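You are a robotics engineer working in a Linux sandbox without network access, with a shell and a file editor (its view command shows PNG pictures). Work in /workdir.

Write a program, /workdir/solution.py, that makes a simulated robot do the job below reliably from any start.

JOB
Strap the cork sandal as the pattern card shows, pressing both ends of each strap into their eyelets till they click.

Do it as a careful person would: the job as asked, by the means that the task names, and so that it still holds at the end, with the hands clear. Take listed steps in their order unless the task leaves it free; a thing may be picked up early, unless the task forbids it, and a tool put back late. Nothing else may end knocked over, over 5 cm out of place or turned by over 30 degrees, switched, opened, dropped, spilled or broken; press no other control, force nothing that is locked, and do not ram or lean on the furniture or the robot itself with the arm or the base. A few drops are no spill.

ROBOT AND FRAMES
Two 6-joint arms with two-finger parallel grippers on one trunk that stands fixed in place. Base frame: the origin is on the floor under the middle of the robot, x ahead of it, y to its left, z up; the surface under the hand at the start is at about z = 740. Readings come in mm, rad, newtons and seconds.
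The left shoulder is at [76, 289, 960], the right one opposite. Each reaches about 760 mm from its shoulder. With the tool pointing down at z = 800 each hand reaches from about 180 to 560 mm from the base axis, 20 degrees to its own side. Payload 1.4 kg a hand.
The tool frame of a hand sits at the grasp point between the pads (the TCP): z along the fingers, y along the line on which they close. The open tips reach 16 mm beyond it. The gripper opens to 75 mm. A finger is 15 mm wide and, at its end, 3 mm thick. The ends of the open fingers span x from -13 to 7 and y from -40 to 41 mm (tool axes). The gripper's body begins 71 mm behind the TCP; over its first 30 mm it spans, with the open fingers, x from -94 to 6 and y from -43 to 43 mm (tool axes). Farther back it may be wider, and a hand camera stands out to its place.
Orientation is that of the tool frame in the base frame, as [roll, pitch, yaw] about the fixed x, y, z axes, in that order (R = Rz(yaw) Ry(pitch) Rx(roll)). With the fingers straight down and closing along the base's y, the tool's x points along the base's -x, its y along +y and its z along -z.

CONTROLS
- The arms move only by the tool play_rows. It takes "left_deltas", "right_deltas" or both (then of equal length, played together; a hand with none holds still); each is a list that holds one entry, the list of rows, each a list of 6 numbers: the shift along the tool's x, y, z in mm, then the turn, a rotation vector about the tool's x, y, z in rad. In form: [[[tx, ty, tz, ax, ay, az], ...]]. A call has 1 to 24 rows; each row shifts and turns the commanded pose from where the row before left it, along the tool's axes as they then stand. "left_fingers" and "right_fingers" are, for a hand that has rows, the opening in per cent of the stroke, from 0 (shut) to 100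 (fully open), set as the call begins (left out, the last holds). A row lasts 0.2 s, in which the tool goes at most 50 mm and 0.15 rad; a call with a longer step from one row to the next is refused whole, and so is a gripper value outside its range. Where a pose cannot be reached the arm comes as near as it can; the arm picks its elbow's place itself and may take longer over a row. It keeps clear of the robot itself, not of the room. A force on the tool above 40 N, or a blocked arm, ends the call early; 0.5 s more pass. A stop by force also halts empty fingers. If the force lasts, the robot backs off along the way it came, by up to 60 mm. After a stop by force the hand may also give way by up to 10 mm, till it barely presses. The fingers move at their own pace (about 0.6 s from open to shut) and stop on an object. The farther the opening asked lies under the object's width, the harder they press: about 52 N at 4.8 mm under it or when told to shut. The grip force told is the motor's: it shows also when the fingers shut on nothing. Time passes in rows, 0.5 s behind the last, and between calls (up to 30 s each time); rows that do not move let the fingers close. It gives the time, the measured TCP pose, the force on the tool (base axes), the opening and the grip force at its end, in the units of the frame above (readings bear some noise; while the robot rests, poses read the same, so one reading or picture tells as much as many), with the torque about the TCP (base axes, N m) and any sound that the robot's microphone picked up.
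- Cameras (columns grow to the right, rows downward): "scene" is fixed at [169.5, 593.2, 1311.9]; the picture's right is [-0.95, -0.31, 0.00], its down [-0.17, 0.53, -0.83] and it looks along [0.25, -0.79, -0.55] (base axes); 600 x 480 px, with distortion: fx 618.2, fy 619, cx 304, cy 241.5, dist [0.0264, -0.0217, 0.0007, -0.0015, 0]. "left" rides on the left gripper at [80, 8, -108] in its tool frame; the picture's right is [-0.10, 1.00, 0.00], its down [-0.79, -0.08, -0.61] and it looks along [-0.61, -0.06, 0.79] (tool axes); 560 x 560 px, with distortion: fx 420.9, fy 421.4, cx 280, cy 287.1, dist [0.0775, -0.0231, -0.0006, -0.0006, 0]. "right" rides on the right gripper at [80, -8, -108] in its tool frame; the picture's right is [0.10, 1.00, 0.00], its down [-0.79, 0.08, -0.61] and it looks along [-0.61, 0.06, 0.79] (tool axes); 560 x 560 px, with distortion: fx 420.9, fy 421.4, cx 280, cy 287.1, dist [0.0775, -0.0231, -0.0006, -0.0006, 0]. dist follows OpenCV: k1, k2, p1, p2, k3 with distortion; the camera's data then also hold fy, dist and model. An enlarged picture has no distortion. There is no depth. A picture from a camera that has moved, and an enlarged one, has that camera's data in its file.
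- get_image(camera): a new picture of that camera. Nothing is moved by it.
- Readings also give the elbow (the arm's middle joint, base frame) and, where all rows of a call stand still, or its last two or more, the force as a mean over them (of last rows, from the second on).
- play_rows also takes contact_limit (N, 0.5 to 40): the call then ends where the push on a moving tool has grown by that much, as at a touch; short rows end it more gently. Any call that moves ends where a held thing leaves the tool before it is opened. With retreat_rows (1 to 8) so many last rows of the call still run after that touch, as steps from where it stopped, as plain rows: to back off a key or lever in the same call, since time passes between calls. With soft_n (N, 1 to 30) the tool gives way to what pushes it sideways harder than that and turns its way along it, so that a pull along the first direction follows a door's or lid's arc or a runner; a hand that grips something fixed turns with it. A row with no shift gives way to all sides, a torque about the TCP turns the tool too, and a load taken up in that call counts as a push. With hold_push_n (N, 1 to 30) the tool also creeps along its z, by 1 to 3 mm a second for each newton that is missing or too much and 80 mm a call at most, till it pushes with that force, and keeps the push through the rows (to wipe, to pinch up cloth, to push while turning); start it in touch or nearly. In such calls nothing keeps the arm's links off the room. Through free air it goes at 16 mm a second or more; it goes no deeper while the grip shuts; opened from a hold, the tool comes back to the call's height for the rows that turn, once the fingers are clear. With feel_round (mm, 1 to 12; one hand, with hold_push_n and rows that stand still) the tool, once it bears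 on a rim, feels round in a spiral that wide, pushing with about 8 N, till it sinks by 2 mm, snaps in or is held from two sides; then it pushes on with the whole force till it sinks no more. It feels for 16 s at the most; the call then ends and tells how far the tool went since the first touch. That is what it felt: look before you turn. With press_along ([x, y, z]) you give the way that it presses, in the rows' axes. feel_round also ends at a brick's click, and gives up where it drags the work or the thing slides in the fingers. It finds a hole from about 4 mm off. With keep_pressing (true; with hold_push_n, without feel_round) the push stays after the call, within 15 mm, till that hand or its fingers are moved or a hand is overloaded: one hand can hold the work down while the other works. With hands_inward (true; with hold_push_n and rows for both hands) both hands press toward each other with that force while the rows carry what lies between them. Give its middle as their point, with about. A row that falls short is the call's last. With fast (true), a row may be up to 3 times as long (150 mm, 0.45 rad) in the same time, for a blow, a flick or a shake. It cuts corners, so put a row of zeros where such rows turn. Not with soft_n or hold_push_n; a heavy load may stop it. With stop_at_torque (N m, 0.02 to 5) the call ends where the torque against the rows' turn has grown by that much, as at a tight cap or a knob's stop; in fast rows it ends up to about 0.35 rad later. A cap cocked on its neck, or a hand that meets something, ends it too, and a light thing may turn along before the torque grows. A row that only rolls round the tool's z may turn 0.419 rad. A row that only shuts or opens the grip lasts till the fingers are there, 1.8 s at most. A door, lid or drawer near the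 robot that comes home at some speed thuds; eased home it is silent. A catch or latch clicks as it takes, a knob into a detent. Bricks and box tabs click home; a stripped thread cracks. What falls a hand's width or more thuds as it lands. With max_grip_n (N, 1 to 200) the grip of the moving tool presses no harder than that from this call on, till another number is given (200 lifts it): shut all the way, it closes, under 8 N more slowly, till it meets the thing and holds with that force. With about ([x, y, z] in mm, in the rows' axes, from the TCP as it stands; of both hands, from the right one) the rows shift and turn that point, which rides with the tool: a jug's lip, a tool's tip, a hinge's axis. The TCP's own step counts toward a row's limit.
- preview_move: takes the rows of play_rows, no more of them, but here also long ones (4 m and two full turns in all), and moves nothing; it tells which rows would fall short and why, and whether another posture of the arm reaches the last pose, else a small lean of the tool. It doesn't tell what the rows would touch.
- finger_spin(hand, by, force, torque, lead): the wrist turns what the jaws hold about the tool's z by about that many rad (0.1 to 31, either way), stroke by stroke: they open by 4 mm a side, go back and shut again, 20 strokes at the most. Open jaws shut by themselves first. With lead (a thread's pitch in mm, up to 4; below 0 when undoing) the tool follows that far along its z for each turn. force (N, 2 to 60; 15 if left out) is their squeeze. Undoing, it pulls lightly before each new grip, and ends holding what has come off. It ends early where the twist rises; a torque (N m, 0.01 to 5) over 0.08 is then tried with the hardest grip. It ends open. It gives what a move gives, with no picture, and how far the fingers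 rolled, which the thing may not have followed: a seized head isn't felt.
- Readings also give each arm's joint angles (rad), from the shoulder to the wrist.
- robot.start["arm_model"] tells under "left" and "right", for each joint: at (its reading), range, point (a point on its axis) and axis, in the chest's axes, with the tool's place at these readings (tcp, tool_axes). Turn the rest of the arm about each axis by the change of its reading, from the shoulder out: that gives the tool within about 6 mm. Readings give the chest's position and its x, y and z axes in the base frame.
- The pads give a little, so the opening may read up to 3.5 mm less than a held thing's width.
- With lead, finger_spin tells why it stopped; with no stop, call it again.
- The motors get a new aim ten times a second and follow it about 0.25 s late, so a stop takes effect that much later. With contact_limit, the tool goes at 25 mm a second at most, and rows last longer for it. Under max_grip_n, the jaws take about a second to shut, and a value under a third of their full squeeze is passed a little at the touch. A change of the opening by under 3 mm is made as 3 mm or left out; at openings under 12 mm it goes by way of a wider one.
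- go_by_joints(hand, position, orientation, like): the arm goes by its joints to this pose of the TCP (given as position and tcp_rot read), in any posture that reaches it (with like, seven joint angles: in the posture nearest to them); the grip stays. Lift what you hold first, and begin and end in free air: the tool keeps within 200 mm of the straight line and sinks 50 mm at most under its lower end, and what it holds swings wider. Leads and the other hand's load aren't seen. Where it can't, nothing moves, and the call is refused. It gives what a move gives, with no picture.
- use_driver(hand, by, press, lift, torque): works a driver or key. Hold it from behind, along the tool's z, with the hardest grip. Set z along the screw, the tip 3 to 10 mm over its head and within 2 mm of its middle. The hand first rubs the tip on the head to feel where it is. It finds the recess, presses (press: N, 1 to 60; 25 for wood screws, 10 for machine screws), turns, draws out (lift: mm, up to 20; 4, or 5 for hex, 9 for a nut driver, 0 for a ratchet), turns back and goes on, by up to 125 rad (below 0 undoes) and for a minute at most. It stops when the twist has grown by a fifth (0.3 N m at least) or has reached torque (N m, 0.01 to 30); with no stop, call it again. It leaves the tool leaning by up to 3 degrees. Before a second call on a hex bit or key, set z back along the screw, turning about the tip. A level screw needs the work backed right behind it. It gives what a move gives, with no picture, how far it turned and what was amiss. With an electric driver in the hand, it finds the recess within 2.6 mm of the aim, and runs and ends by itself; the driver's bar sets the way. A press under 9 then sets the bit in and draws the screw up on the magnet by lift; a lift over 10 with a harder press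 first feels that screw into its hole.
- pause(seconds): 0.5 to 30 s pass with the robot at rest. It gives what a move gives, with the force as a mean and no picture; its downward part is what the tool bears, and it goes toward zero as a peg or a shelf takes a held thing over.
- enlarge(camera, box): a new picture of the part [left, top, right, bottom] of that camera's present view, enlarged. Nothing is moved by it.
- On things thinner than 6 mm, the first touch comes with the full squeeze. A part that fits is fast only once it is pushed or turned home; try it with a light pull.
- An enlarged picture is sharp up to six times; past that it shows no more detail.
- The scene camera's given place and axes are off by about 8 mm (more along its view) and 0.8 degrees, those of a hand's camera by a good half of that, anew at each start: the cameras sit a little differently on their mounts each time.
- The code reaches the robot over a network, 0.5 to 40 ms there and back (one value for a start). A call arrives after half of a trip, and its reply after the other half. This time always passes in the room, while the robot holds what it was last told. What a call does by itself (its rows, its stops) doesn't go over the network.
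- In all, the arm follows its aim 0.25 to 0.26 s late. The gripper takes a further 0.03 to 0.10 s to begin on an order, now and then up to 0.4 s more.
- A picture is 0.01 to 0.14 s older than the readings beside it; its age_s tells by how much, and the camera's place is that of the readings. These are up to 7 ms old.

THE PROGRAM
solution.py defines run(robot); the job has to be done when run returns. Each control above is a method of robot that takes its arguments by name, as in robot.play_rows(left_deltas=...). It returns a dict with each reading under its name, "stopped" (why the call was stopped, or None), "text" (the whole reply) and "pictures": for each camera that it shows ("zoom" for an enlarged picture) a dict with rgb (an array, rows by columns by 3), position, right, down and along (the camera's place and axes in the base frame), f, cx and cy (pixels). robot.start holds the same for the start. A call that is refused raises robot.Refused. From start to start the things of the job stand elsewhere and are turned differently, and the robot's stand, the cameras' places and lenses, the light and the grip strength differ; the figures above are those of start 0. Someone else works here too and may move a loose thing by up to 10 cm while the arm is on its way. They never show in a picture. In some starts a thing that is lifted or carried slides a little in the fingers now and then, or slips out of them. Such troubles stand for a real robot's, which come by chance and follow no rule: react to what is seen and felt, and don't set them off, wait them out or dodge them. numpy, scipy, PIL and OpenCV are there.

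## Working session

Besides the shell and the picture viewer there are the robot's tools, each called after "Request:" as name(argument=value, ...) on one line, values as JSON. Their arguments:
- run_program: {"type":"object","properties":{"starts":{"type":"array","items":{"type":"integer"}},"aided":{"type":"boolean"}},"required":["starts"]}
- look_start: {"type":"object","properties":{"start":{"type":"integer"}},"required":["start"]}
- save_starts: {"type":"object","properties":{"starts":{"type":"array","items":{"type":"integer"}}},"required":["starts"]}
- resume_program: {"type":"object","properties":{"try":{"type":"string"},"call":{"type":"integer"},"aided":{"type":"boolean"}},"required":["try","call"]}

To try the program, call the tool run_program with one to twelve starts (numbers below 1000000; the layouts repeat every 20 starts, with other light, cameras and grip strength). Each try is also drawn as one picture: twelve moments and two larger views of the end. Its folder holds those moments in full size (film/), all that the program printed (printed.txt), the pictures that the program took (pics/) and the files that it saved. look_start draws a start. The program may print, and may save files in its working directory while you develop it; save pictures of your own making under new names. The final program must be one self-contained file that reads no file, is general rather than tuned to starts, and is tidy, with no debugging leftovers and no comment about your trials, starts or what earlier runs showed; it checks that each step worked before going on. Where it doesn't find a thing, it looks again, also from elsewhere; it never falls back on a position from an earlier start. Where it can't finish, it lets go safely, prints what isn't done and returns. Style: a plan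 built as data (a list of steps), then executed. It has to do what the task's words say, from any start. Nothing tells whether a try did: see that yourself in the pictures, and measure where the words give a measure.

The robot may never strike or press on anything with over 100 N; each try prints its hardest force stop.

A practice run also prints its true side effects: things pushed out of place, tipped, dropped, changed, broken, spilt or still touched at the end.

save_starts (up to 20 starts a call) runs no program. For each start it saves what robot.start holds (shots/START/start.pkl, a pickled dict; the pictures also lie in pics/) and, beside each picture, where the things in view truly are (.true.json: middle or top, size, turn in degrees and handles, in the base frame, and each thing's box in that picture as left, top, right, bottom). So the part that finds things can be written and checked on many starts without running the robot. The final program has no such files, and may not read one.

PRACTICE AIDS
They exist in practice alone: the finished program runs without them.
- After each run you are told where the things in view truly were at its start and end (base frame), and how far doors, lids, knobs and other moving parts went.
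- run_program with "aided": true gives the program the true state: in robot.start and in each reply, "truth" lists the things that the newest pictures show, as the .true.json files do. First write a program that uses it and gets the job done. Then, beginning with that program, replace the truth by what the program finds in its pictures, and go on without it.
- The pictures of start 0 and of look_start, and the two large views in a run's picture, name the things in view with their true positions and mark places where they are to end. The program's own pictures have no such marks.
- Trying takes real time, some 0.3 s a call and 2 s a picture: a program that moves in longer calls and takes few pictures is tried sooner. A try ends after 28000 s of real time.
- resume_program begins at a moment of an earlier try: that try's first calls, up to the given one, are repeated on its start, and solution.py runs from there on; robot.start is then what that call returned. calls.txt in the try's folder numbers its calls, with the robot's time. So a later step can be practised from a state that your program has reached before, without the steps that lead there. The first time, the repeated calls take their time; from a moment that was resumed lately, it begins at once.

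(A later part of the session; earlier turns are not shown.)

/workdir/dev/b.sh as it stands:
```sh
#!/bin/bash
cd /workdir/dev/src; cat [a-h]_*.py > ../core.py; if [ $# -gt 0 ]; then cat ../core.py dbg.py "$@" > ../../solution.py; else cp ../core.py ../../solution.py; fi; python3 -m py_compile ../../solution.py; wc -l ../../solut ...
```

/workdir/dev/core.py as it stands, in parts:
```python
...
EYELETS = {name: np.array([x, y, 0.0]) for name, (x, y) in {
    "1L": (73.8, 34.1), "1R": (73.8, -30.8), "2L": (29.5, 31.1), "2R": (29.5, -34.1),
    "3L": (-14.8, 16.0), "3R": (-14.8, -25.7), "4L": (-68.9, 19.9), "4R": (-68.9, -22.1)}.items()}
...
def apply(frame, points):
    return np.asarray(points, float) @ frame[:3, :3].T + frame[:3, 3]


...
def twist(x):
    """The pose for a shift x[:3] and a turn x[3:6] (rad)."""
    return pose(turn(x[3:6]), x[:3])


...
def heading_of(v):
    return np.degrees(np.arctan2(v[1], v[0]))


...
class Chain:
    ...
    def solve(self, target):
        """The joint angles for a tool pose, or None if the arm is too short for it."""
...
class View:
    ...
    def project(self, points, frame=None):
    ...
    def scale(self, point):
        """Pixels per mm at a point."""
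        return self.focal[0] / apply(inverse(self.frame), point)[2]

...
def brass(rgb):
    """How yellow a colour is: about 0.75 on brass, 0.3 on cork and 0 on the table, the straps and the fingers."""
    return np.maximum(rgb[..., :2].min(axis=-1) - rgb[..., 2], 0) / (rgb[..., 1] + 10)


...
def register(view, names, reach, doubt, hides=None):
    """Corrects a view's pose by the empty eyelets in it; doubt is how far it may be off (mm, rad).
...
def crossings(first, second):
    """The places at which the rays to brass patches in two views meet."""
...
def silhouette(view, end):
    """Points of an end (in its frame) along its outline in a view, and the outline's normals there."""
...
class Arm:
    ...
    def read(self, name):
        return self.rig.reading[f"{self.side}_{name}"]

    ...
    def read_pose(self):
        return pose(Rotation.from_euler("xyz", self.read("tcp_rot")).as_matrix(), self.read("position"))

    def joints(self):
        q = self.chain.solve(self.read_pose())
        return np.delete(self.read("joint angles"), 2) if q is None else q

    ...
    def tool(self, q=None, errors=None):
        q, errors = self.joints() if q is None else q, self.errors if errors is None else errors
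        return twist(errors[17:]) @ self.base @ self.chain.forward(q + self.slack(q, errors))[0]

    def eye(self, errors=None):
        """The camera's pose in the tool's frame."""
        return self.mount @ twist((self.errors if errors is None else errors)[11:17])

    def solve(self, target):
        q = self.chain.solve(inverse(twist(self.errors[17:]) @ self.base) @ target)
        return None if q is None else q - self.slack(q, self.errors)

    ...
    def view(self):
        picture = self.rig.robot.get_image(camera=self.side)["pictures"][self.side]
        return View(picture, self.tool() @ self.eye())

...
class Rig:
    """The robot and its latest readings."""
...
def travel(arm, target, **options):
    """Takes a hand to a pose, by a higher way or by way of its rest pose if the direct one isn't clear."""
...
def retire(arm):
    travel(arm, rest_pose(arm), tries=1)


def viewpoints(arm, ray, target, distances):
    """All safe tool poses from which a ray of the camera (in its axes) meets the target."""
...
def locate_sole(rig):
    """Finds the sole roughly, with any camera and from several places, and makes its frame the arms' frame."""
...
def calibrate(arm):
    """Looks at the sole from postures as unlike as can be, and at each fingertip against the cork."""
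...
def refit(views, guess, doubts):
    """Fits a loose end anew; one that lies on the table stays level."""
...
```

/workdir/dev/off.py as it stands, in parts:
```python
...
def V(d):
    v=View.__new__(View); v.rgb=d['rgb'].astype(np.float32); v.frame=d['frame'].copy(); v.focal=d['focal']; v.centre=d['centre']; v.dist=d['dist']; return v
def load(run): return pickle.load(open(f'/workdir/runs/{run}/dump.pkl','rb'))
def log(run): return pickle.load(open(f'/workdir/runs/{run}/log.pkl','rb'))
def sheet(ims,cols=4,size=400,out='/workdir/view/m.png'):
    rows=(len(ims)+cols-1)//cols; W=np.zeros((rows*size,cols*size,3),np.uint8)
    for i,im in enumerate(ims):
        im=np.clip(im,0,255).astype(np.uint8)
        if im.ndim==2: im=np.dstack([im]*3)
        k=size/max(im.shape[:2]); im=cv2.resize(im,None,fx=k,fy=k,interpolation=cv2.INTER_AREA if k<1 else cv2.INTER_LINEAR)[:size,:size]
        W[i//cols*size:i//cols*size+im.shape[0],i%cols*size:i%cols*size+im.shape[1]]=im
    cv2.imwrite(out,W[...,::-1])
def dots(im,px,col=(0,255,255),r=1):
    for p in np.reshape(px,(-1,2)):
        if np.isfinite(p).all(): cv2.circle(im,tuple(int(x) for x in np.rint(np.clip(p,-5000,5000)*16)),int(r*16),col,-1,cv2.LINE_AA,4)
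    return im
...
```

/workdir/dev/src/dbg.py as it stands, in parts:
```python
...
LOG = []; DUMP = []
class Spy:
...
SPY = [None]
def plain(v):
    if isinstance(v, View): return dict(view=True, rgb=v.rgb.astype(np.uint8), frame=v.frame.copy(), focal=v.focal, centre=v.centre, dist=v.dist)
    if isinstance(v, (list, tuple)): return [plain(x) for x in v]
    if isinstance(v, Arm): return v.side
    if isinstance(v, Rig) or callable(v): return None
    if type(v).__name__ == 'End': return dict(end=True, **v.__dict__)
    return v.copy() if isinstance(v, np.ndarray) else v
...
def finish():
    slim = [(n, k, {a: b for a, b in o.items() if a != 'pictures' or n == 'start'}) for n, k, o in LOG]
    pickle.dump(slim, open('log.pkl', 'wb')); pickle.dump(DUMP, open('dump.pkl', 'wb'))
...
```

Request:
run_program(starts=[0,2,9], aided=true)

```text
start 0: the program ran to its end; ended at 85 s after 50 calls; force stops 0; side effects: none; picture: runs/019_start0/film.png
truly, at the start (base frame, mm): red strap middle [291.0, -170.0, 744.0]; red strap end middle [215.0, -192.0, 746.0], turned -73.0 degrees; red strap end middle [366.0, -147.0, 746.0], turned -73.0 degrees; white strap middle [290.0, 94.0, 744.0]; white strap end middle [203.0, 106.0, 746.0], turned -98.0 degrees; white strap end middle [378.0, 82.0, 746.0], turned -98.0 degrees; green strap middle [424.0, -238.0, 744.0]; green strap end middle [326.0, -235.0, 746.0], turned -92.0 degrees; green strap end middle [522.0, -240.0, 746.0], turned -92.0 degrees; black strap middle [317.0, 39.0, 743.0]; black strap end middle [211.0, 6.0, 746.0], turned -73.0 degrees; black strap end middle [422.0, 72.0, 746.0], turned -73.0 degrees; heel plate middle [324.0, 214.0, 759.0], turned 180.0 degrees; heel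 tip middle [246.0, 214.0, 762.0], turned 180.0 degrees; block heel middle [399.0, 214.0, 764.0], turned 180.0 degrees; cork sandal sole middle [335.0, -69.0, 760.0], turned 0.0 degrees
truly, at the end (base frame, mm): red strap middle [291.0, -170.0, 744.0]; red strap end middle [215.0, -192.0, 746.0], turned -73.0 degrees; red strap end middle [366.0, -147.0, 746.0], turned -73.0 degrees; white strap middle [290.0, 94.0, 744.0]; white strap end middle [203.0, 106.0, 746.0], turned -98.0 degrees; white strap end middle [378.0, 82.0, 746.0], turned -98.0 degrees; green strap middle [424.0, -238.0, 744.0]; green strap end middle [326.0, -235.0, 746.0], turned -92.0 degrees; green strap end middle [522.0, -240.0, 746.0], turned -92.0 degrees; black strap middle [317.0, 39.0, 743.0]; black strap end middle [211.0, 6.0, 746.0], turned -73.0 degrees; black strap end middle [422.0, 72.0, 746.0], turned -73.0 degrees; cork sandal sole middle [335.0, -69.0, 760.0], turned 0.0 degrees; parts board middle [325.0, 262.0, 752.0], turned -90.0 degrees; heel tip middle [246.0, 214.0, 762.0], turned 180.0 degrees; heel plate middle [324.0, 214.0, 759.0], turned 180.0 degrees
[332.6  -70.78 772.  ]
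left 8 [-0.03 -0.04  0.36  0.83  0.25 -1.    0.32 -0.2   0.08  2.    1.09 -0.68 -0.4  -0.88 -1.01 -0.43 -0.26  0.32 -0.02 -0.23  1.58 -1.02 -0.18] [324.49 -70.25 773.93] 22 40.7 12.430656241
right 8 [-0.05  0.13 -0.22  0.58  0.28  1.34  0.27  0.26  0.21  3.36  0.81 -0.08 -0.03 -0.22  0.51  0.42 -1.39  0.07 -0.17  0.09 -0.59 -1.13  0.07] [330.76 -66.49 771.33] 43 74.7 20.834200476
Traceback (most recent call last):
  File "solution.py", line 1112, in run
    pick_up(rig.right,'red'); print('picked',rig.right.gap(),rig.right.held[:3,3],robot.n); STATE(rig)
    ~~~~~~~^^^^^^^^^^^^^^^^^
  File "solution.py", line 1020, in pick_up
    grip(arm, end, held, views)
    ~~~~^^^^^^^^^^^^^^^^^^^^^^^
  File "solution.py", line 996, in grip
    raise Trouble("the strap's end is no longer where it was seen")
<run_path>.Trouble: the strap's end is no longer where it was seen

start 2: the program ran to its end; ended at 92 s after 60 calls; force stops 0; side effects: none; picture: runs/019_start2/film.png
truly, at the start (base frame, mm): red strap middle [509.0, -245.0, 744.0]; red strap end middle [430.0, -241.0, 746.0], turned -93.0 degrees; red strap end middle [588.0, -249.0, 746.0], turned -93.0 degrees; white strap middle [476.0, 90.0, 744.0]; white strap end middle [388.0, 89.0, 746.0], turned -89.0 degrees; white strap end middle [564.0, 93.0, 746.0], turned -89.0 degrees; green strap middle [450.0, -327.0, 744.0]; green strap end middle [359.0, -364.0, 746.0], turned -68.0 degrees; green strap end middle [540.0, -289.0, 746.0], turned -68.0 degrees; black strap middle [479.0, 18.0, 743.0]; black strap end middle [369.0, 18.0, 746.0], turned -90.0 degrees; black strap end middle [590.0, 19.0, 746.0], turned -90.0 degrees; unsoled court shoe middle [475.0, 371.0, 830.0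], turned -180.0 degrees; stretcher handle middle [300.0, -538.0, 766.0], turned 90.0 degrees; leather sole middle [475.0, 495.0, 782.0], turned -180.0 degrees; spindle rest middle [300.0, -640.0, 752.0], turned -90.0 degrees
truly, at the end (base frame, mm): red strap middle [509.0, -245.0, 744.0]; red strap end middle [430.0, -241.0, 746.0], turned -93.0 degrees; red strap end middle [588.0, -249.0, 746.0], turned -93.0 degrees; white strap middle [476.0, 90.0, 744.0]; white strap end middle [388.0, 89.0, 746.0], turned -89.0 degrees; white strap end middle [564.0, 93.0, 746.0], turned -89.0 degrees; green strap middle [450.0, -327.0, 744.0]; green strap end middle [359.0, -364.0, 746.0], turned -68.0 degrees; green strap end middle [540.0, -289.0, 746.0], turned -68.0 degrees; black strap middle [479.0, 18.0, 743.0]; black strap end middle [369.0, 18.0, 746.0], turned -90.0 degrees; black strap end middle [590.0, 19.0, 746.0], turned -90.0 degrees; unsoled court shoe middle [475.0, 371.0, 830.0], turned -180.0 degrees; cork filler middle [407.0, 252.0, 759.0], turned -180.0 degrees; heel block middle [520.0, -480.0, 762.0], turned -90.0 degrees; stretcher handle middle [300.0, -538.0, 766.0], turned 90.0 degrees
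[ 496.4  -112.81  772.  ]
left 8 [-0.41  0.56 -0.85  1.97 -0.24 -0.67  0.44  0.12 -0.31 -0.37  1.02 -0.07 -0.61 -0.67  0.12 -0.62 -0.42  0.67  0.22 -0.04  0.28 -0.01 -0.23] [ 479.6  -118.45  772.36] 24 39.8 11.872395906
right 8 [-0.14  0.71  0.07  0.79 -0.38 -0.23  0.06 -1.17 -0.35  2.12  0.8   0.09 -0.95  0.08  0.69  1.33 -0.2   0.86  0.14  0.78 -0.68 -0.99  0.04] [ 474.82 -116.21  765.97] 52 80.0 20.535775683
Traceback (most recent call last):
  File "solution.py", line 1112, in run
    pick_up(rig.right,'red'); print('picked',rig.right.gap(),rig.right.held[:3,3],robot.n); STATE(rig)
    ~~~~~~~^^^^^^^^^^^^^^^^^
  File "solution.py", line 1023, in pick_up
    raise Trouble(f"no end of the {colour} strap was found within reach")
<run_path>.Trouble: no end of the red strap was found within reach

start 9: the program ran to its end; ended at 90 s after 54 calls; force stops 0; side effects: none; picture: runs/019_start9/film.png
truly, at the start (base frame, mm): red strap middle [425.0, -52.0, 744.0]; red strap end middle [346.0, -63.0, 746.0], turned -82.0 degrees; red strap end middle [503.0, -41.0, 746.0], turned -82.0 degrees; white strap middle [408.0, 228.0, 744.0]; white strap end middle [322.0, 208.0, 746.0], turned -77.0 degrees; white strap end middle [494.0, 248.0, 746.0], turned -77.0 degrees; green strap middle [437.0, -161.0, 744.0]; green strap end middle [340.0, -177.0, 746.0], turned -80.0 degrees; green strap end middle [533.0, -144.0, 746.0], turned -80.0 degrees; black strap middle [426.0, 159.0, 743.0]; black strap end middle [315.0, 153.0, 746.0], turned -87.0 degrees; black strap end middle [536.0, 165.0, 746.0], turned -87.0 degrees; heel tip middle [346.0, 314.0, 762.0], turned 180.0 degrees; heel plate middle [424.0, 314.0, 759.0], turned 180.0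 degrees; cork sandal sole middle [435.0, 31.0, 760.0], turned 0.0 degrees; cork filler middle [357.0, 402.0, 759.0], turned -180.0 degrees
truly, at the end (base frame, mm): red strap middle [425.0, -52.0, 744.0]; red strap end middle [346.0, -63.0, 746.0], turned -82.0 degrees; red strap end middle [503.0, -41.0, 746.0], turned -82.0 degrees; white strap middle [408.0, 228.0, 744.0]; white strap end middle [322.0, 208.0, 746.0], turned -77.0 degrees; white strap end middle [494.0, 248.0, 746.0], turned -77.0 degrees; green strap middle [437.0, -161.0, 744.0]; green strap end middle [340.0, -177.0, 746.0], turned -80.0 degrees; green strap end middle [533.0, -144.0, 746.0], turned -80.0 degrees; black strap middle [426.0, 159.0, 743.0]; black strap end middle [315.0, 153.0, 746.0], turned -87.0 degrees; black strap end middle [536.0, 165.0, 746.0], turned -87.0 degrees; cork sandal sole middle [435.0, 31.0, 760.0], turned 0.0 degrees; pattern card middle [668.0, -48.0, 860.0], turned -90.0 degrees; heel tip middle [346.0, 314.0, 762.0], turned 180.0 degrees; cork filler middle [357.0, 402.0, 759.0], turned -180.0 degrees
[453.88  29.62 772.  ]
left 8 [-0.04 -0.32 -0.04 -0.54 -0.3  -2.1   1.    0.41  0.09  2.22  0.56  0.82 -0.26 -0.26  0.37 -1.03  0.1   0.55 -0.04 -0.35  1.25 -0.46 -0.2 ] [440.03  30.71 774.85] 22 41.4 12.669208355
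right 8 [-0.56 -0.17  0.2  -0.54 -1.09 -0.16 -0.02 -0.1   0.24  0.7   0.85 -0.18  0.05 -1.95  0.1   1.2  -0.92  0.5  -0.09 -0.15 -0.81  0.12 -0.29] [441.4   31.81 773.24] 47 78.3 21.109899649
Traceback (most recent call last):
  File "solution.py", line 1112, in run
    pick_up(rig.right,'red'); print('picked',rig.right.gap(),rig.right.held[:3,3],robot.n); STATE(rig)
    ~~~~~~~^^^^^^^^^^^^^^^^^
  File "solution.py", line 1020, in pick_up
    grip(arm, end, held, views)
    ~~~~^^^^^^^^^^^^^^^^^^^^^^^
  File "solution.py", line 996, in grip
    raise Trouble("the strap's end is no longer where it was seen")
<run_path>.Trouble: the strap's end is no longer where it was seen
```

View /workdir/view/m.png

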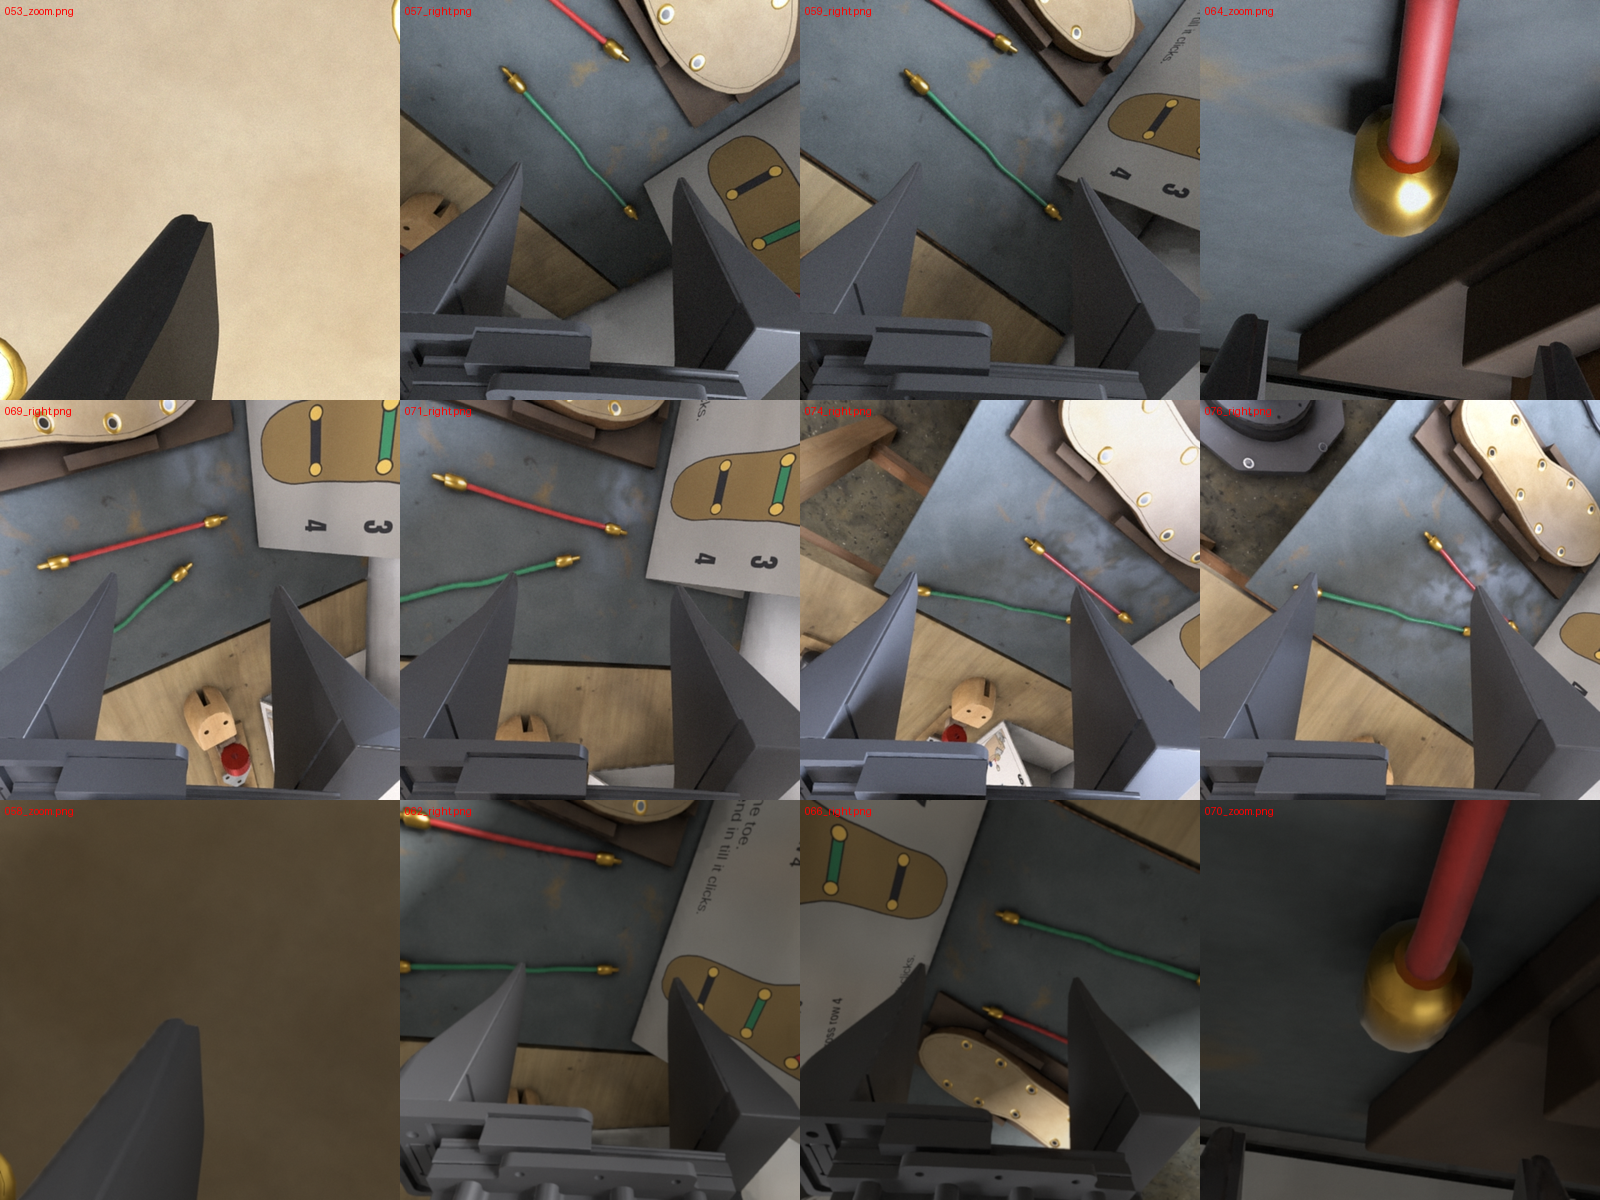

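```bash
cd /workdir && cat >> dev/off.py <<'EOF'
def crop(v,p,r,size=400,img=None):
    c=v.project(p); s=v.scale(p); k=size/(2*r*s); M=np.array([[k,0,size/2-k*c[0]],[0,k,size/2-k*c[1]]])
    im=cv2.warpAffine(v.rgb if img is None else img,M,(size,size),flags=cv2.INTER_CUBIC); im=np.clip(im,0,255).astype(np.uint8)
    if im.ndim==2: im=np.dstack([im]*3)
    return im,(lambda px:(px-c)*k+size/2)
def overlay(v,end,r=18,img=None,gain=1):
    im,f=crop(v,end[:3,3],r,img=img); im=np.clip(im*float(gain),0,255).astype(np.uint8); return dots(im,f(v.project(apply(end,silhouette(v,end)[0]))),r=1)
def truths(d,run,colour=''):
    s=[t for t in log(run)[0][2]['truth'] if t['name']=='cork sandal sole'][0]; c=np.array(s['centre'])+[0,0,12]
    return [(t['name'][:5],np.array(t['centre'])-c,t.get('yaw'),t.get('tilt')) for t in d['truth'] if t['name'].endswith(colour+' strap end')]
EOF
cat > dev/t20.py <<'EOF'
exec(open('dev/off.py').read())
ims=[]
for run in ('019_start0','019_start9','019_start2'):
    D=load(run)
    for d in D:
        if d['name']=='find_ends':
            vs=[V(x) for x in d['args'][1]]; print(run,truths(d,run,'red'),'dirs',[v.frame[:3,3].round() for v in vs])
            for p in crossings(*vs): print('   cross',p)
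            for e in d['out']: print('  end',e[:3,3],heading_of(e[:3,2]))
        if d['name']=='refit' and len(d['args'][0])==3:
            vs=[V(x) for x in d['args'][0]]; e,l=d['out']; print(d['args'][1][:3,3],e[:3,3],heading_of(e[:3,2]),l)
            ims+=[overlay(v,e) for v in vs]+[overlay(vs[2],e,img=brass(vs[2].rgb)*255)]
sheet(ims)
EOF
python3 dev/t20.py
```

```text
019_start0 [('red s', array([-120., -123.,  -26.]), -73.0, 90), ('red s', array([ 31., -78., -26.]), -73.0, 90)] dirs [array([-24., -59., 267.]), array([  16., -238.,  278.])]
   cross [ 28.72 -80.59 -29.31]
   cross [  -5.13 -167.78  -26.79]
   cross [ 186.76 -172.22  -26.7 ]
  end [ 33.45 -79.21 -26.56] 16.90425336751017
[ 33.45 -79.21 -26.56] [ 33.81 -78.61 -26.98] 16.892188255354675 [np.float64(32.9), np.float64(30.799999999999997), np.float64(9.1)]
019_start9 [('red s', array([-89., -94., -26.]), -82.0, 90), ('red s', array([ 68., -72., -26.]), -82.0, 90)] dirs [array([  -0., -157.,  284.]), array([   7., -294.,  253.])]
   cross [  95.07 -178.11  -24.58]
   cross [  34.84 -165.    167.44]
   cross [ 64.   -75.97 -24.96]
   cross [  23.85 -124.31  158.73]
  end [ 66.11 -75.89 -24.79] 10.725573897873675
[ 66.11 -75.89 -24.79] [ 65.83 -73.39 -25.7 ] 8.454409102688794 [np.float64(50.4), np.float64(28.0), np.float64(7.0)]Traceback (most recent call last):
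  File "/workdir/dev/t20.py", line 7, in <module>
    vs=[V(x) for x in d['args'][1]]; print(run,truths(d,run,'red'),'dirs',[v.frame[:3,3].round() for v in vs])
                                               ~~~~~~^^^^^^^^^^^^^
  File "<string>", line 29, in truths
IndexError: list index out of range
```

View /workdir/view/m.png

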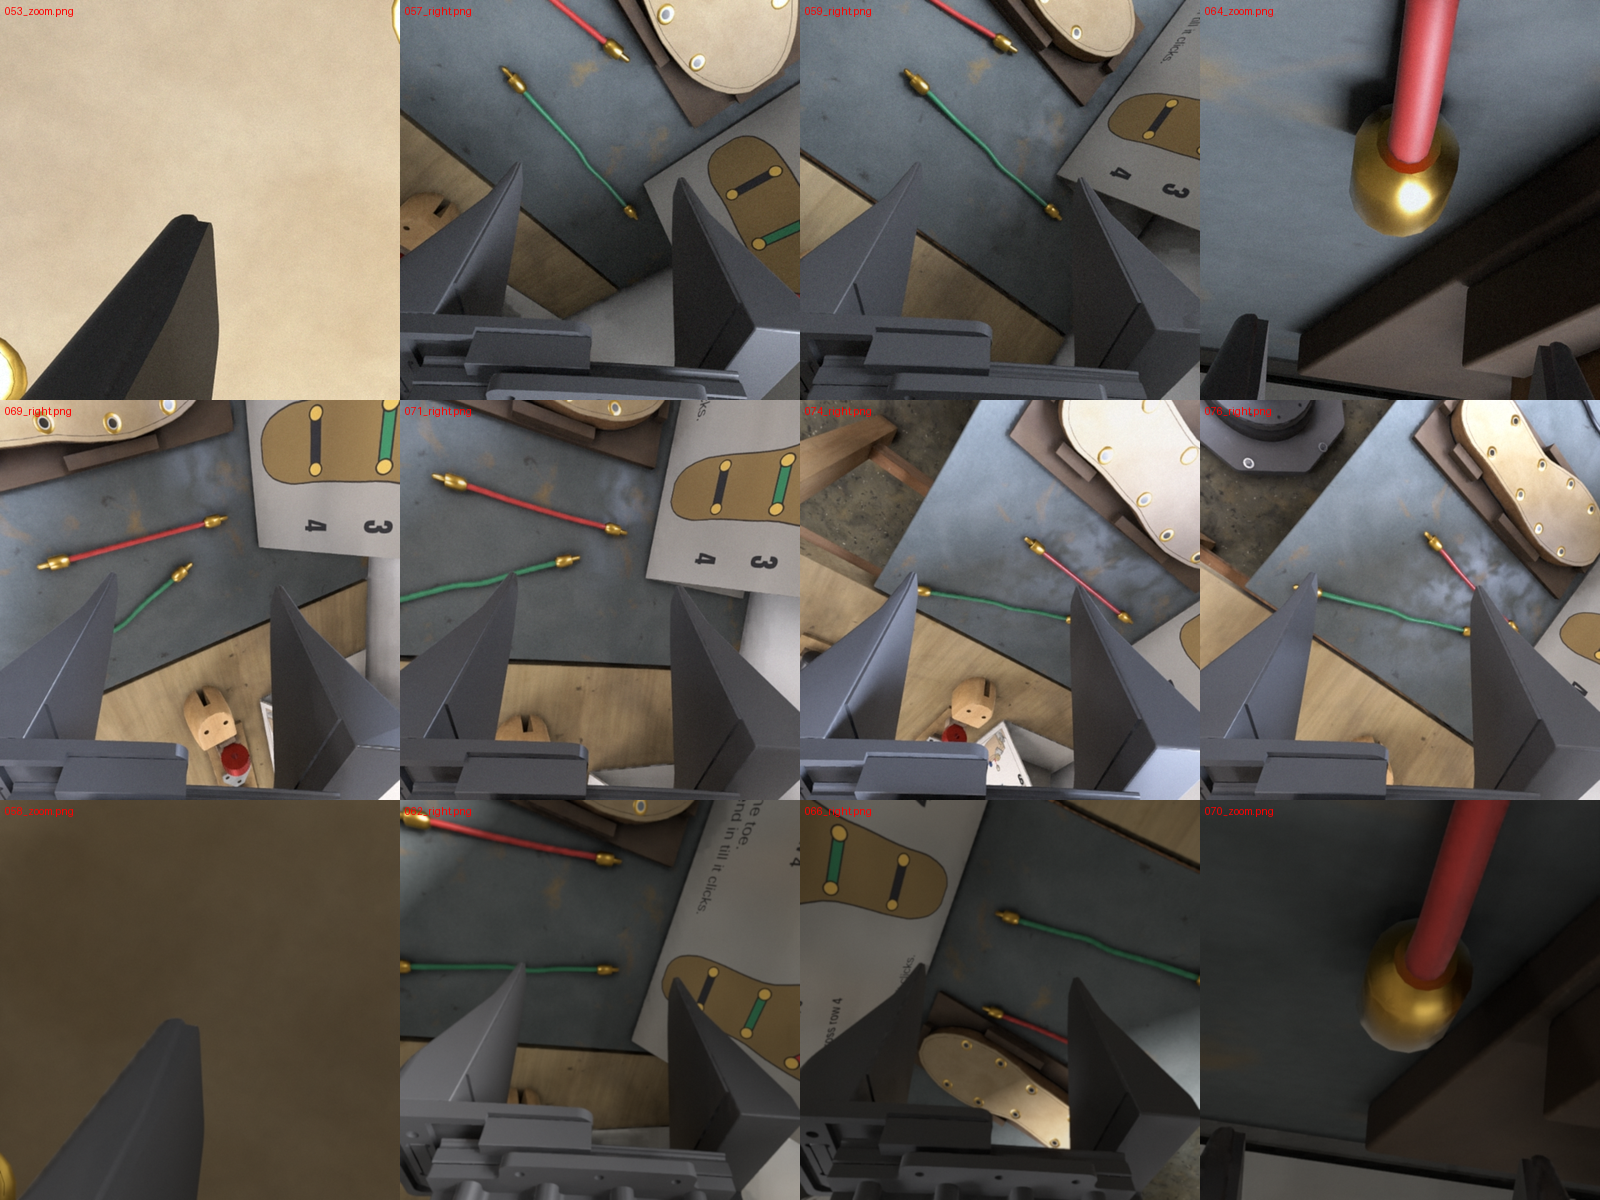

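```bash
cd /workdir && python3 - <<'EOF'
s=open('dev/off.py').read()
s=s.replace("s=[t for t in log(run)[0][2]['truth'] if t['name']=='cork sandal sole'][0]","s=[t for _,_,o in log(run) for t in (o.get('truth') or []) if t['name']=='cork sandal sole'][0]")
open('dev/off.py','w').write(s)
EOF
python3 dev/t20.py | tail -22
```

```text
019_start0 [('red s', array([-120., -123.,  -26.]), -73.0, 90), ('red s', array([ 31., -78., -26.]), -73.0, 90)] dirs [array([-24., -59., 267.]), array([  16., -238.,  278.])]
   cross [ 28.72 -80.59 -29.31]
   cross [  -5.13 -167.78  -26.79]
   cross [ 186.76 -172.22  -26.7 ]
  end [ 33.45 -79.21 -26.56] 16.90425336751017
[ 33.45 -79.21 -26.56] [ 33.81 -78.61 -26.98] 16.892188255354675 [np.float64(32.9), np.float64(30.799999999999997), np.float64(9.1)]
019_start9 [('red s', array([-89., -94., -26.]), -82.0, 90), ('red s', array([ 68., -72., -26.]), -82.0, 90)] dirs [array([  -0., -157.,  284.]), array([   7., -294.,  253.])]
   cross [  95.07 -178.11  -24.58]
   cross [  34.84 -165.    167.44]
   cross [ 64.   -75.97 -24.96]
   cross [  23.85 -124.31  158.73]
  end [ 66.11 -75.89 -24.79] 10.725573897873675
[ 66.11 -75.89 -24.79] [ 65.83 -73.39 -25.7 ] 8.454409102688794 [np.float64(50.4), np.float64(28.0), np.float64(7.0)]
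019_start2 [('red s', array([ -55., -122.,  -26.]), -93.0, 90), ('red s', array([ 103., -130.,  -26.]), -93.0, 90)] dirs [array([ -9., -55., 265.]), array([ -20., -190.,  277.])]
   cross [ 104.96 -132.42  -34.6 ]
   cross [ -49.82 -124.27  -35.51]
   cross [  55.73 -174.15  -32.62]
019_start2 [('red s', array([ -55., -122.,  -26.]), -93.0, 90), ('red s', array([ 103., -130.,  -26.]), -93.0, 90)] dirs [array([-168.,  -34.,  263.]), array([-157., -240.,  280.])]
   cross [ -49.99 -124.22  -32.13]
```

View /workdir/view/m.png

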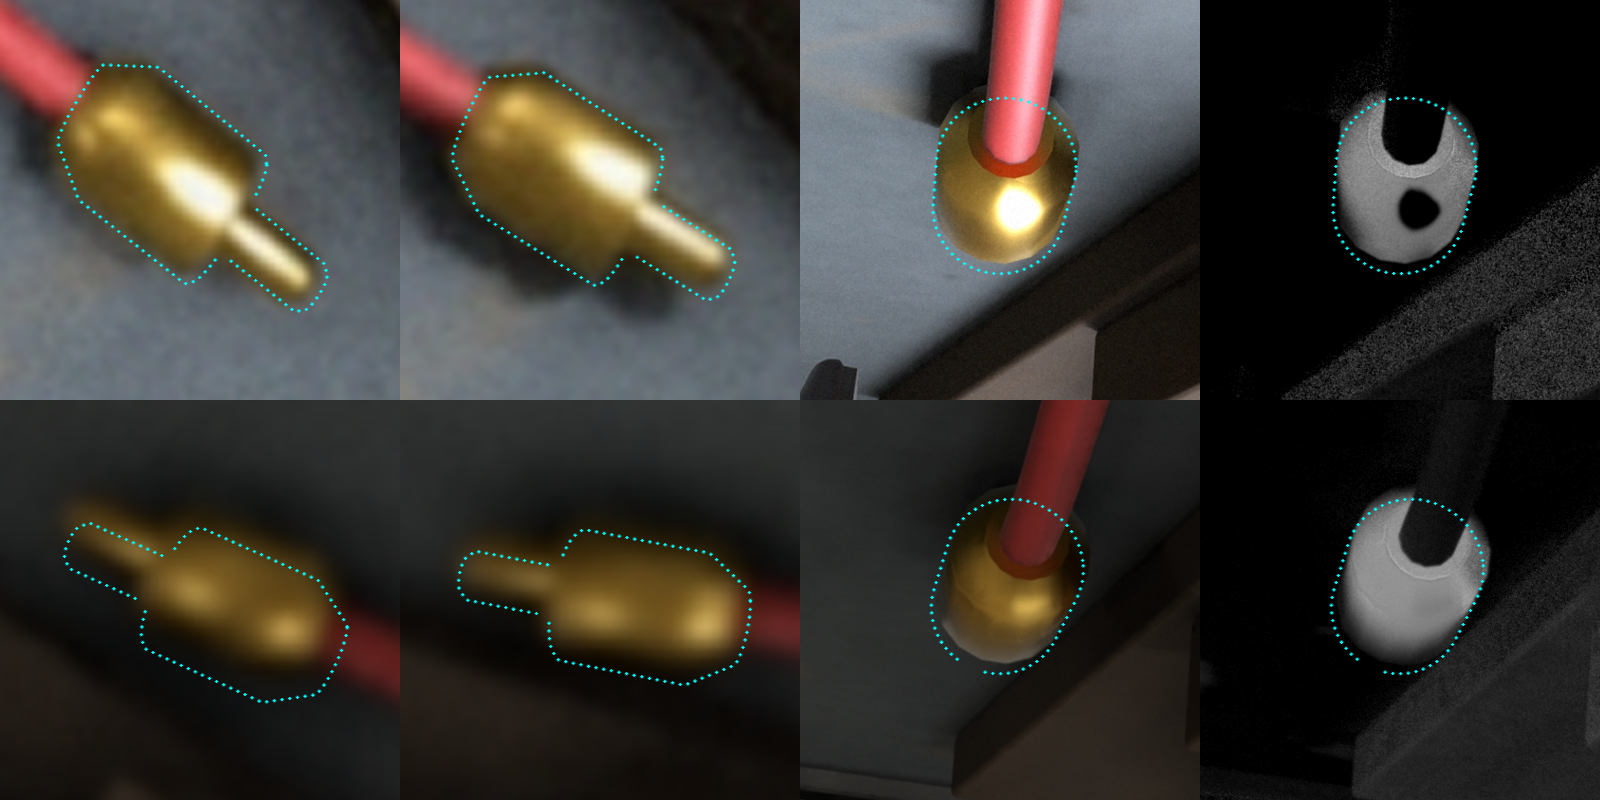

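```bash
cd /workdir && cat > dev/t21.py <<'EOF'
exec(open('dev/off.py').read())
_ls=least_squares
def least_squares(f,x,**k):
    r=_ls(f,x,**k); print('   ',len(r.fun),round(r.cost,1),r.nfev,r.status,r.x); return r
for run in ('019_start0','019_start9'):
    for d in load(run):
        if d['name']=='refit' and len(d['args'][0])==3:
            vs=[V(x) for x in d['args'][0]]; refit(vs,*d['args'][1:]); print(refit(vs[2:],d['args'][1],[0.1])[1]); print(vs[2].dist,vs[2].focal,vs[2].centre)
EOF
python3 dev/t21.py
```

```text
    229 348.5 6 2 [ 2.68  0.65  3.88  0.01  0.01  2.25  1.15  1.92  1.71 -0.26 -0.26]
    211 169.9 6 2 [ 2.07  0.72  2.43 -0.02 -0.02  1.48  0.6   1.17  1.2  -0.18 -0.09]
    181 85.0 6 2 [ 1.37  0.59  1.09 -0.01 -0.02  0.77  0.14  0.54  0.63 -0.11  0.04]
    149 34.4 7 2 [ 0.42  0.46  0.52  0.   -0.01  0.55  0.    0.33  0.25 -0.06  0.03]
    58 18.4 6 2 [ 1.87  0.97  2.01 -0.05  0.01 -0.02  0.25]
    53 15.4 5 2 [ 1.54  0.79  0.88 -0.04  0.   -0.02  0.22]
    43 5.5 6 2 [ 1.3   0.64  0.31 -0.02  0.   -0.02  0.19]
    22 1.8 9 2 [ 0.28  0.83  0.59 -0.05 -0.   -0.01  0.08]
[np.float64(7.0)]
[0. 0. 0. 0. 0.] [2147. 2147.] [320.5 717.8]
    237 573.1 8 2 [-0.83  2.42 -2.08  0.02 -0.    1.11  2.21  1.08  1.45 -0.64  0.33]
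    224 276.8 5 2 [ 0.81  2.78 -1.01  0.02 -0.02  0.71  2.01  0.59  0.9  -0.44  0.32]
    217 157.2 14 2 [ 1.42  2.92 -0.47  0.02 -0.    0.48  1.92  0.25  0.98 -0.31  0.21]
    208 83.5 12 2 [ 0.9   2.51  0.19  0.04 -0.01  0.02  1.55 -0.27  0.99 -0.22  0.02]
    46 183.4 6 2 [ 1.65  1.73  3.36  0.19  0.   -0.01  0.05]
    41 9.5 6 2 [ 1.46  3.2  -0.04 -0.03 -0.   -0.02  0.03]
    42 9.3 9 2 [ 2.16  3.02  1.04  0.03  0.   -0.03  0.11]
    24 2.1 13 2 [ 2.03  3.07  1.03  0.02 -0.   -0.03  0.09]
[np.float64(9.1)]
[0. 0. 0. 0. 0.] [2227.8 2227.8] [279.9 739.5]
```

```bash
cd /workdir && cat > dev/src/x2.py <<'EOF'
def run(robot):
    robot = SPY[0] = Spy(robot); rig = Rig(robot); rng=np.random.default_rng(1)
    try:
        locate_sole(rig)
        for arm in rig.arms:
            calibrate(arm); keep=list(arm.sole_sights); E=arm.errors.copy()
            DUMP.append(dict(name='cal',side=arm.side,base=arm.base,mount=arm.mount,sights=keep,errors=E,tips=[(plain(v),t,p) for v,t,p in arm.tip_sights]))
            tools=[]
            for ray,ds in (((0,-.25,1),(190,250)),((.35,-.3,1),(280,)),((-.35,-.3,1),(280,)),((0,0,1),(330,))): tools+=viewpoints(arm,ray,np.zeros(3),ds)
            qs=[arm.solve(t) for t in tools if (t@arm.eye())[2,3]>70]; ch=[s[0] for s in keep]
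            for i in range(26): ch.append(max(qs,key=lambda q:min(np.linalg.norm((q-c)*[2,2,1,1,1.5,.6]) for c in ch)))
            ch=ch[len(keep):]
            while ch:
                ch.sort(key=lambda q:np.abs(q-arm.joints()).max()); q0=arm.joints()
                try: travel(arm,arm.tool(ch.pop(0)),tries=1)
                except Trouble as e: print(e); continue
                last=np.array(LOG[-1][1][arm.side+'_deltas'][0][-1]); dq=arm.joints()-arm.chain.solve(arm.read_pose()@twist(-0.3*last))
                v=arm.view(); n,c=register(v,EYELETS,10,(10,.08))
                if n>=5: DUMP.append(dict(name='sight',side=arm.side,q=arm.joints(),dq=dq,frame=v.frame,cov=c,n=n,force=arm.read('force'),torque=arm.read('torque')))
            retire(arm)
    except Exception: traceback.print_exc()
    finish()
EOF
dev/b.sh x2.py
```

```text
1122 ../../solution.py
```

Request:
run_program(starts=[21,24,30])

```text
start 21: the program ran to its end; ended at 212 s after 150 calls; force stops 0; side effects: none; picture: runs/020_start21/film.png
truly, at the start (base frame, mm): red strap middle [385.0, -41.0, 744.0]; red strap end middle [306.0, -37.0, 746.0], turned -92.0 degrees; red strap end middle [464.0, -44.0, 746.0], turned -92.0 degrees; white strap middle [387.0, 170.0, 744.0]; white strap end middle [299.0, 173.0, 746.0], turned -92.0 degrees; white strap end middle [475.0, 168.0, 746.0], turned -92.0 degrees; green strap middle [348.0, -102.0, 744.0]; green strap end middle [251.0, -110.0, 746.0], turned -85.0 degrees; green strap end middle [446.0, -92.0, 746.0], turned -85.0 degrees; black strap middle [366.0, 111.0, 743.0]; black strap end middle [256.0, 113.0, 746.0], turned -91.0 degrees; black strap end middle [477.0, 110.0, 746.0], turned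 -91.0 degrees; cork sandal sole middle [385.0, 31.0, 760.0], turned 0.0 degrees; heel tip middle [296.0, 314.0, 762.0], turned -180.0 degrees; heel plate middle [374.0, 314.0, 759.0], turned -180.0 degrees; block heel middle [449.0, 314.0, 764.0], turned -180.0 degrees
truly, at the end (base frame, mm): red strap middle [385.0, -41.0, 744.0]; red strap end middle [306.0, -37.0, 746.0], turned -92.0 degrees; red strap end middle [464.0, -44.0, 746.0], turned -92.0 degrees; white strap middle [387.0, 170.0, 744.0]; white strap end middle [299.0, 173.0, 746.0], turned -92.0 degrees; white strap end middle [475.0, 168.0, 746.0], turned -92.0 degrees; green strap middle [348.0, -102.0, 744.0]; green strap end middle [251.0, -110.0, 746.0], turned -85.0 degrees; green strap end middle [446.0, -92.0, 746.0], turned -85.0 degrees; black strap middle [366.0, 111.0, 743.0]; black strap end middle [256.0, 113.0, 746.0], turned -91.0 degrees; black strap end middle [477.0, 110.0, 746.0], turned -91.0 degrees; heel tip middle [296.0, 314.0, 762.0], turned -180.0 degrees; cork filler middle [307.0, 402.0, 759.0], turned -180.0 degrees; heel plate middle [374.0, 314.0, 759.0], turned -180.0 degrees; parts board middle [375.0, 362.0, 752.0], turned -90.0 degrees
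a hand fell short of its pose
a hand fell short of its pose
a hand fell short of its pose
a hand fell short of its pose
a hand fell short of its pose
a hand fell short of its pose
a hand fell short of its pose
a hand fell short of its pose

start 24: the program ran to its end; ended at 194 s after 145 calls; force stops 0; side effects: none; picture: runs/020_start24/film.png
truly, at the start (base frame, mm): red strap middle [448.0, -173.0, 744.0]; red strap end middle [369.0, -173.0, 746.0], turned -90.0 degrees; red strap end middle [527.0, -173.0, 746.0], turned -90.0 degrees; white strap middle [512.0, 129.0, 744.0]; white strap end middle [433.0, 92.0, 746.0], turned -65.0 degrees; white strap end middle [591.0, 168.0, 746.0], turned -64.0 degrees; green strap middle [408.0, -216.0, 744.0]; green strap end middle [311.0, -227.0, 746.0], turned -83.0 degrees; green strap end middle [505.0, -204.0, 746.0], turned -83.0 degrees; black strap middle [457.0, 29.0, 743.0]; black strap end middle [347.0, 32.0, 746.0], turned -91.0 degrees; black strap end middle [568.0, 27.0, 746.0], turned -91.0 degrees; heel tip middle [346.0, 214.0, 762.0], turned 180.0 degrees; heel plate middle [424.0, 214.0, 759.0], turned 180.0 degrees; cork sandal sole middle [435.0, -69.0, 760.0], turned 0.0 degrees; cork filler middle [357.0, 302.0, 759.0], turned -180.0 degrees
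truly, at the end (base frame, mm): red strap middle [448.0, -173.0, 744.0]; red strap end middle [369.0, -173.0, 746.0], turned -90.0 degrees; red strap end middle [527.0, -173.0, 746.0], turned -90.0 degrees; white strap middle [512.0, 129.0, 744.0]; white strap end middle [433.0, 92.0, 746.0], turned -65.0 degrees; white strap end middle [591.0, 168.0, 746.0], turned -64.0 degrees; green strap middle [408.0, -216.0, 744.0]; green strap end middle [311.0, -227.0, 746.0], turned -83.0 degrees; green strap end middle [505.0, -204.0, 746.0], turned -83.0 degrees; black strap middle [457.0, 29.0, 743.0]; black strap end middle [347.0, 32.0, 746.0], turned -91.0 degrees; black strap end middle [568.0, 27.0, 746.0], turned -91.0 degrees; unsoled court shoe middle [425.0, 421.0, 830.0], turned -180.0 degrees; cork filler middle [357.0, 302.0, 759.0], turned -180.0 degrees; heel tip middle [346.0, 214.0, 762.0], turned 180.0 degrees; stretcher handle middle [250.0, -488.0, 766.0], turned 90.0 degrees
a hand fell short of its pose
a hand fell short of its pose
a hand fell short of its pose
a hand fell short of its pose
a hand fell short of its pose
a hand fell short of its pose

start 30: the program ran to its end; ended at 189 s after 142 calls; force stops 0; side effects: none; picture: runs/020_start30/film.png
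truly, at the start (base frame, mm): red strap middle [343.0, -162.0, 744.0]; red strap end middle [265.0, -168.0, 746.0], turned -85.0 degrees; red strap end middle [422.0, -155.0, 746.0], turned -85.0 degrees; white strap middle [363.0, 111.0, 744.0]; white strap end middle [276.0, 125.0, 746.0], turned -99.0 degrees; white strap end middle [450.0, 98.0, 746.0], turned -99.0 degrees; green strap middle [302.0, -255.0, 744.0]; green strap end middle [207.0, -232.0, 746.0], turned -103.0 degrees; green strap end middle [398.0, -277.0, 746.0], turned -103.0 degrees; black strap middle [325.0, 18.0, 743.0]; black strap end middle [214.0, 14.0, 746.0], turned -88.0 degrees; black strap end middle [435.0, 23.0, 746.0], turned -88.0 degrees; cork sandal sole middle [335.0, -69.0, 760.0], turned 0.0 degrees; pattern card middle [554.0, -80.0, 860.0], turned -90.0 degrees; heel tip middle [246.0, 214.0, 762.0], turned 180.0 degrees; heel plate middle [324.0, 214.0, 759.0], turned 180.0 degrees
truly, at the end (base frame, mm): red strap middle [343.0, -162.0, 744.0]; red strap end middle [265.0, -168.0, 746.0], turned -85.0 degrees; red strap end middle [422.0, -155.0, 746.0], turned -85.0 degrees; white strap middle [363.0, 111.0, 744.0]; white strap end middle [276.0, 125.0, 746.0], turned -99.0 degrees; white strap end middle [450.0, 98.0, 746.0], turned -99.0 degrees; green strap middle [302.0, -255.0, 744.0]; green strap end middle [207.0, -232.0, 746.0], turned -103.0 degrees; green strap end middle [398.0, -277.0, 746.0], turned -103.0 degrees; black strap middle [325.0, 18.0, 743.0]; black strap end middle [214.0, 14.0, 746.0], turned -88.0 degrees; black strap end middle [435.0, 23.0, 746.0], turned -88.0 degrees; unsoled court shoe middle [325.0, 421.0, 830.0], turned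 -180.0 degrees; heel tip middle [246.0, 214.0, 762.0], turned 180.0 degrees; rubber tread middle [387.0, 302.0, 760.0], turned -180.0 degrees; parts board middle [325.0, 262.0, 752.0], turned -90.0 degrees
a hand fell short of its pose
a hand fell short of its pose
a hand fell short of its pose
a hand fell short of its pose
a hand fell short of its pose
a hand fell short of its pose
a hand fell short of its pose
```

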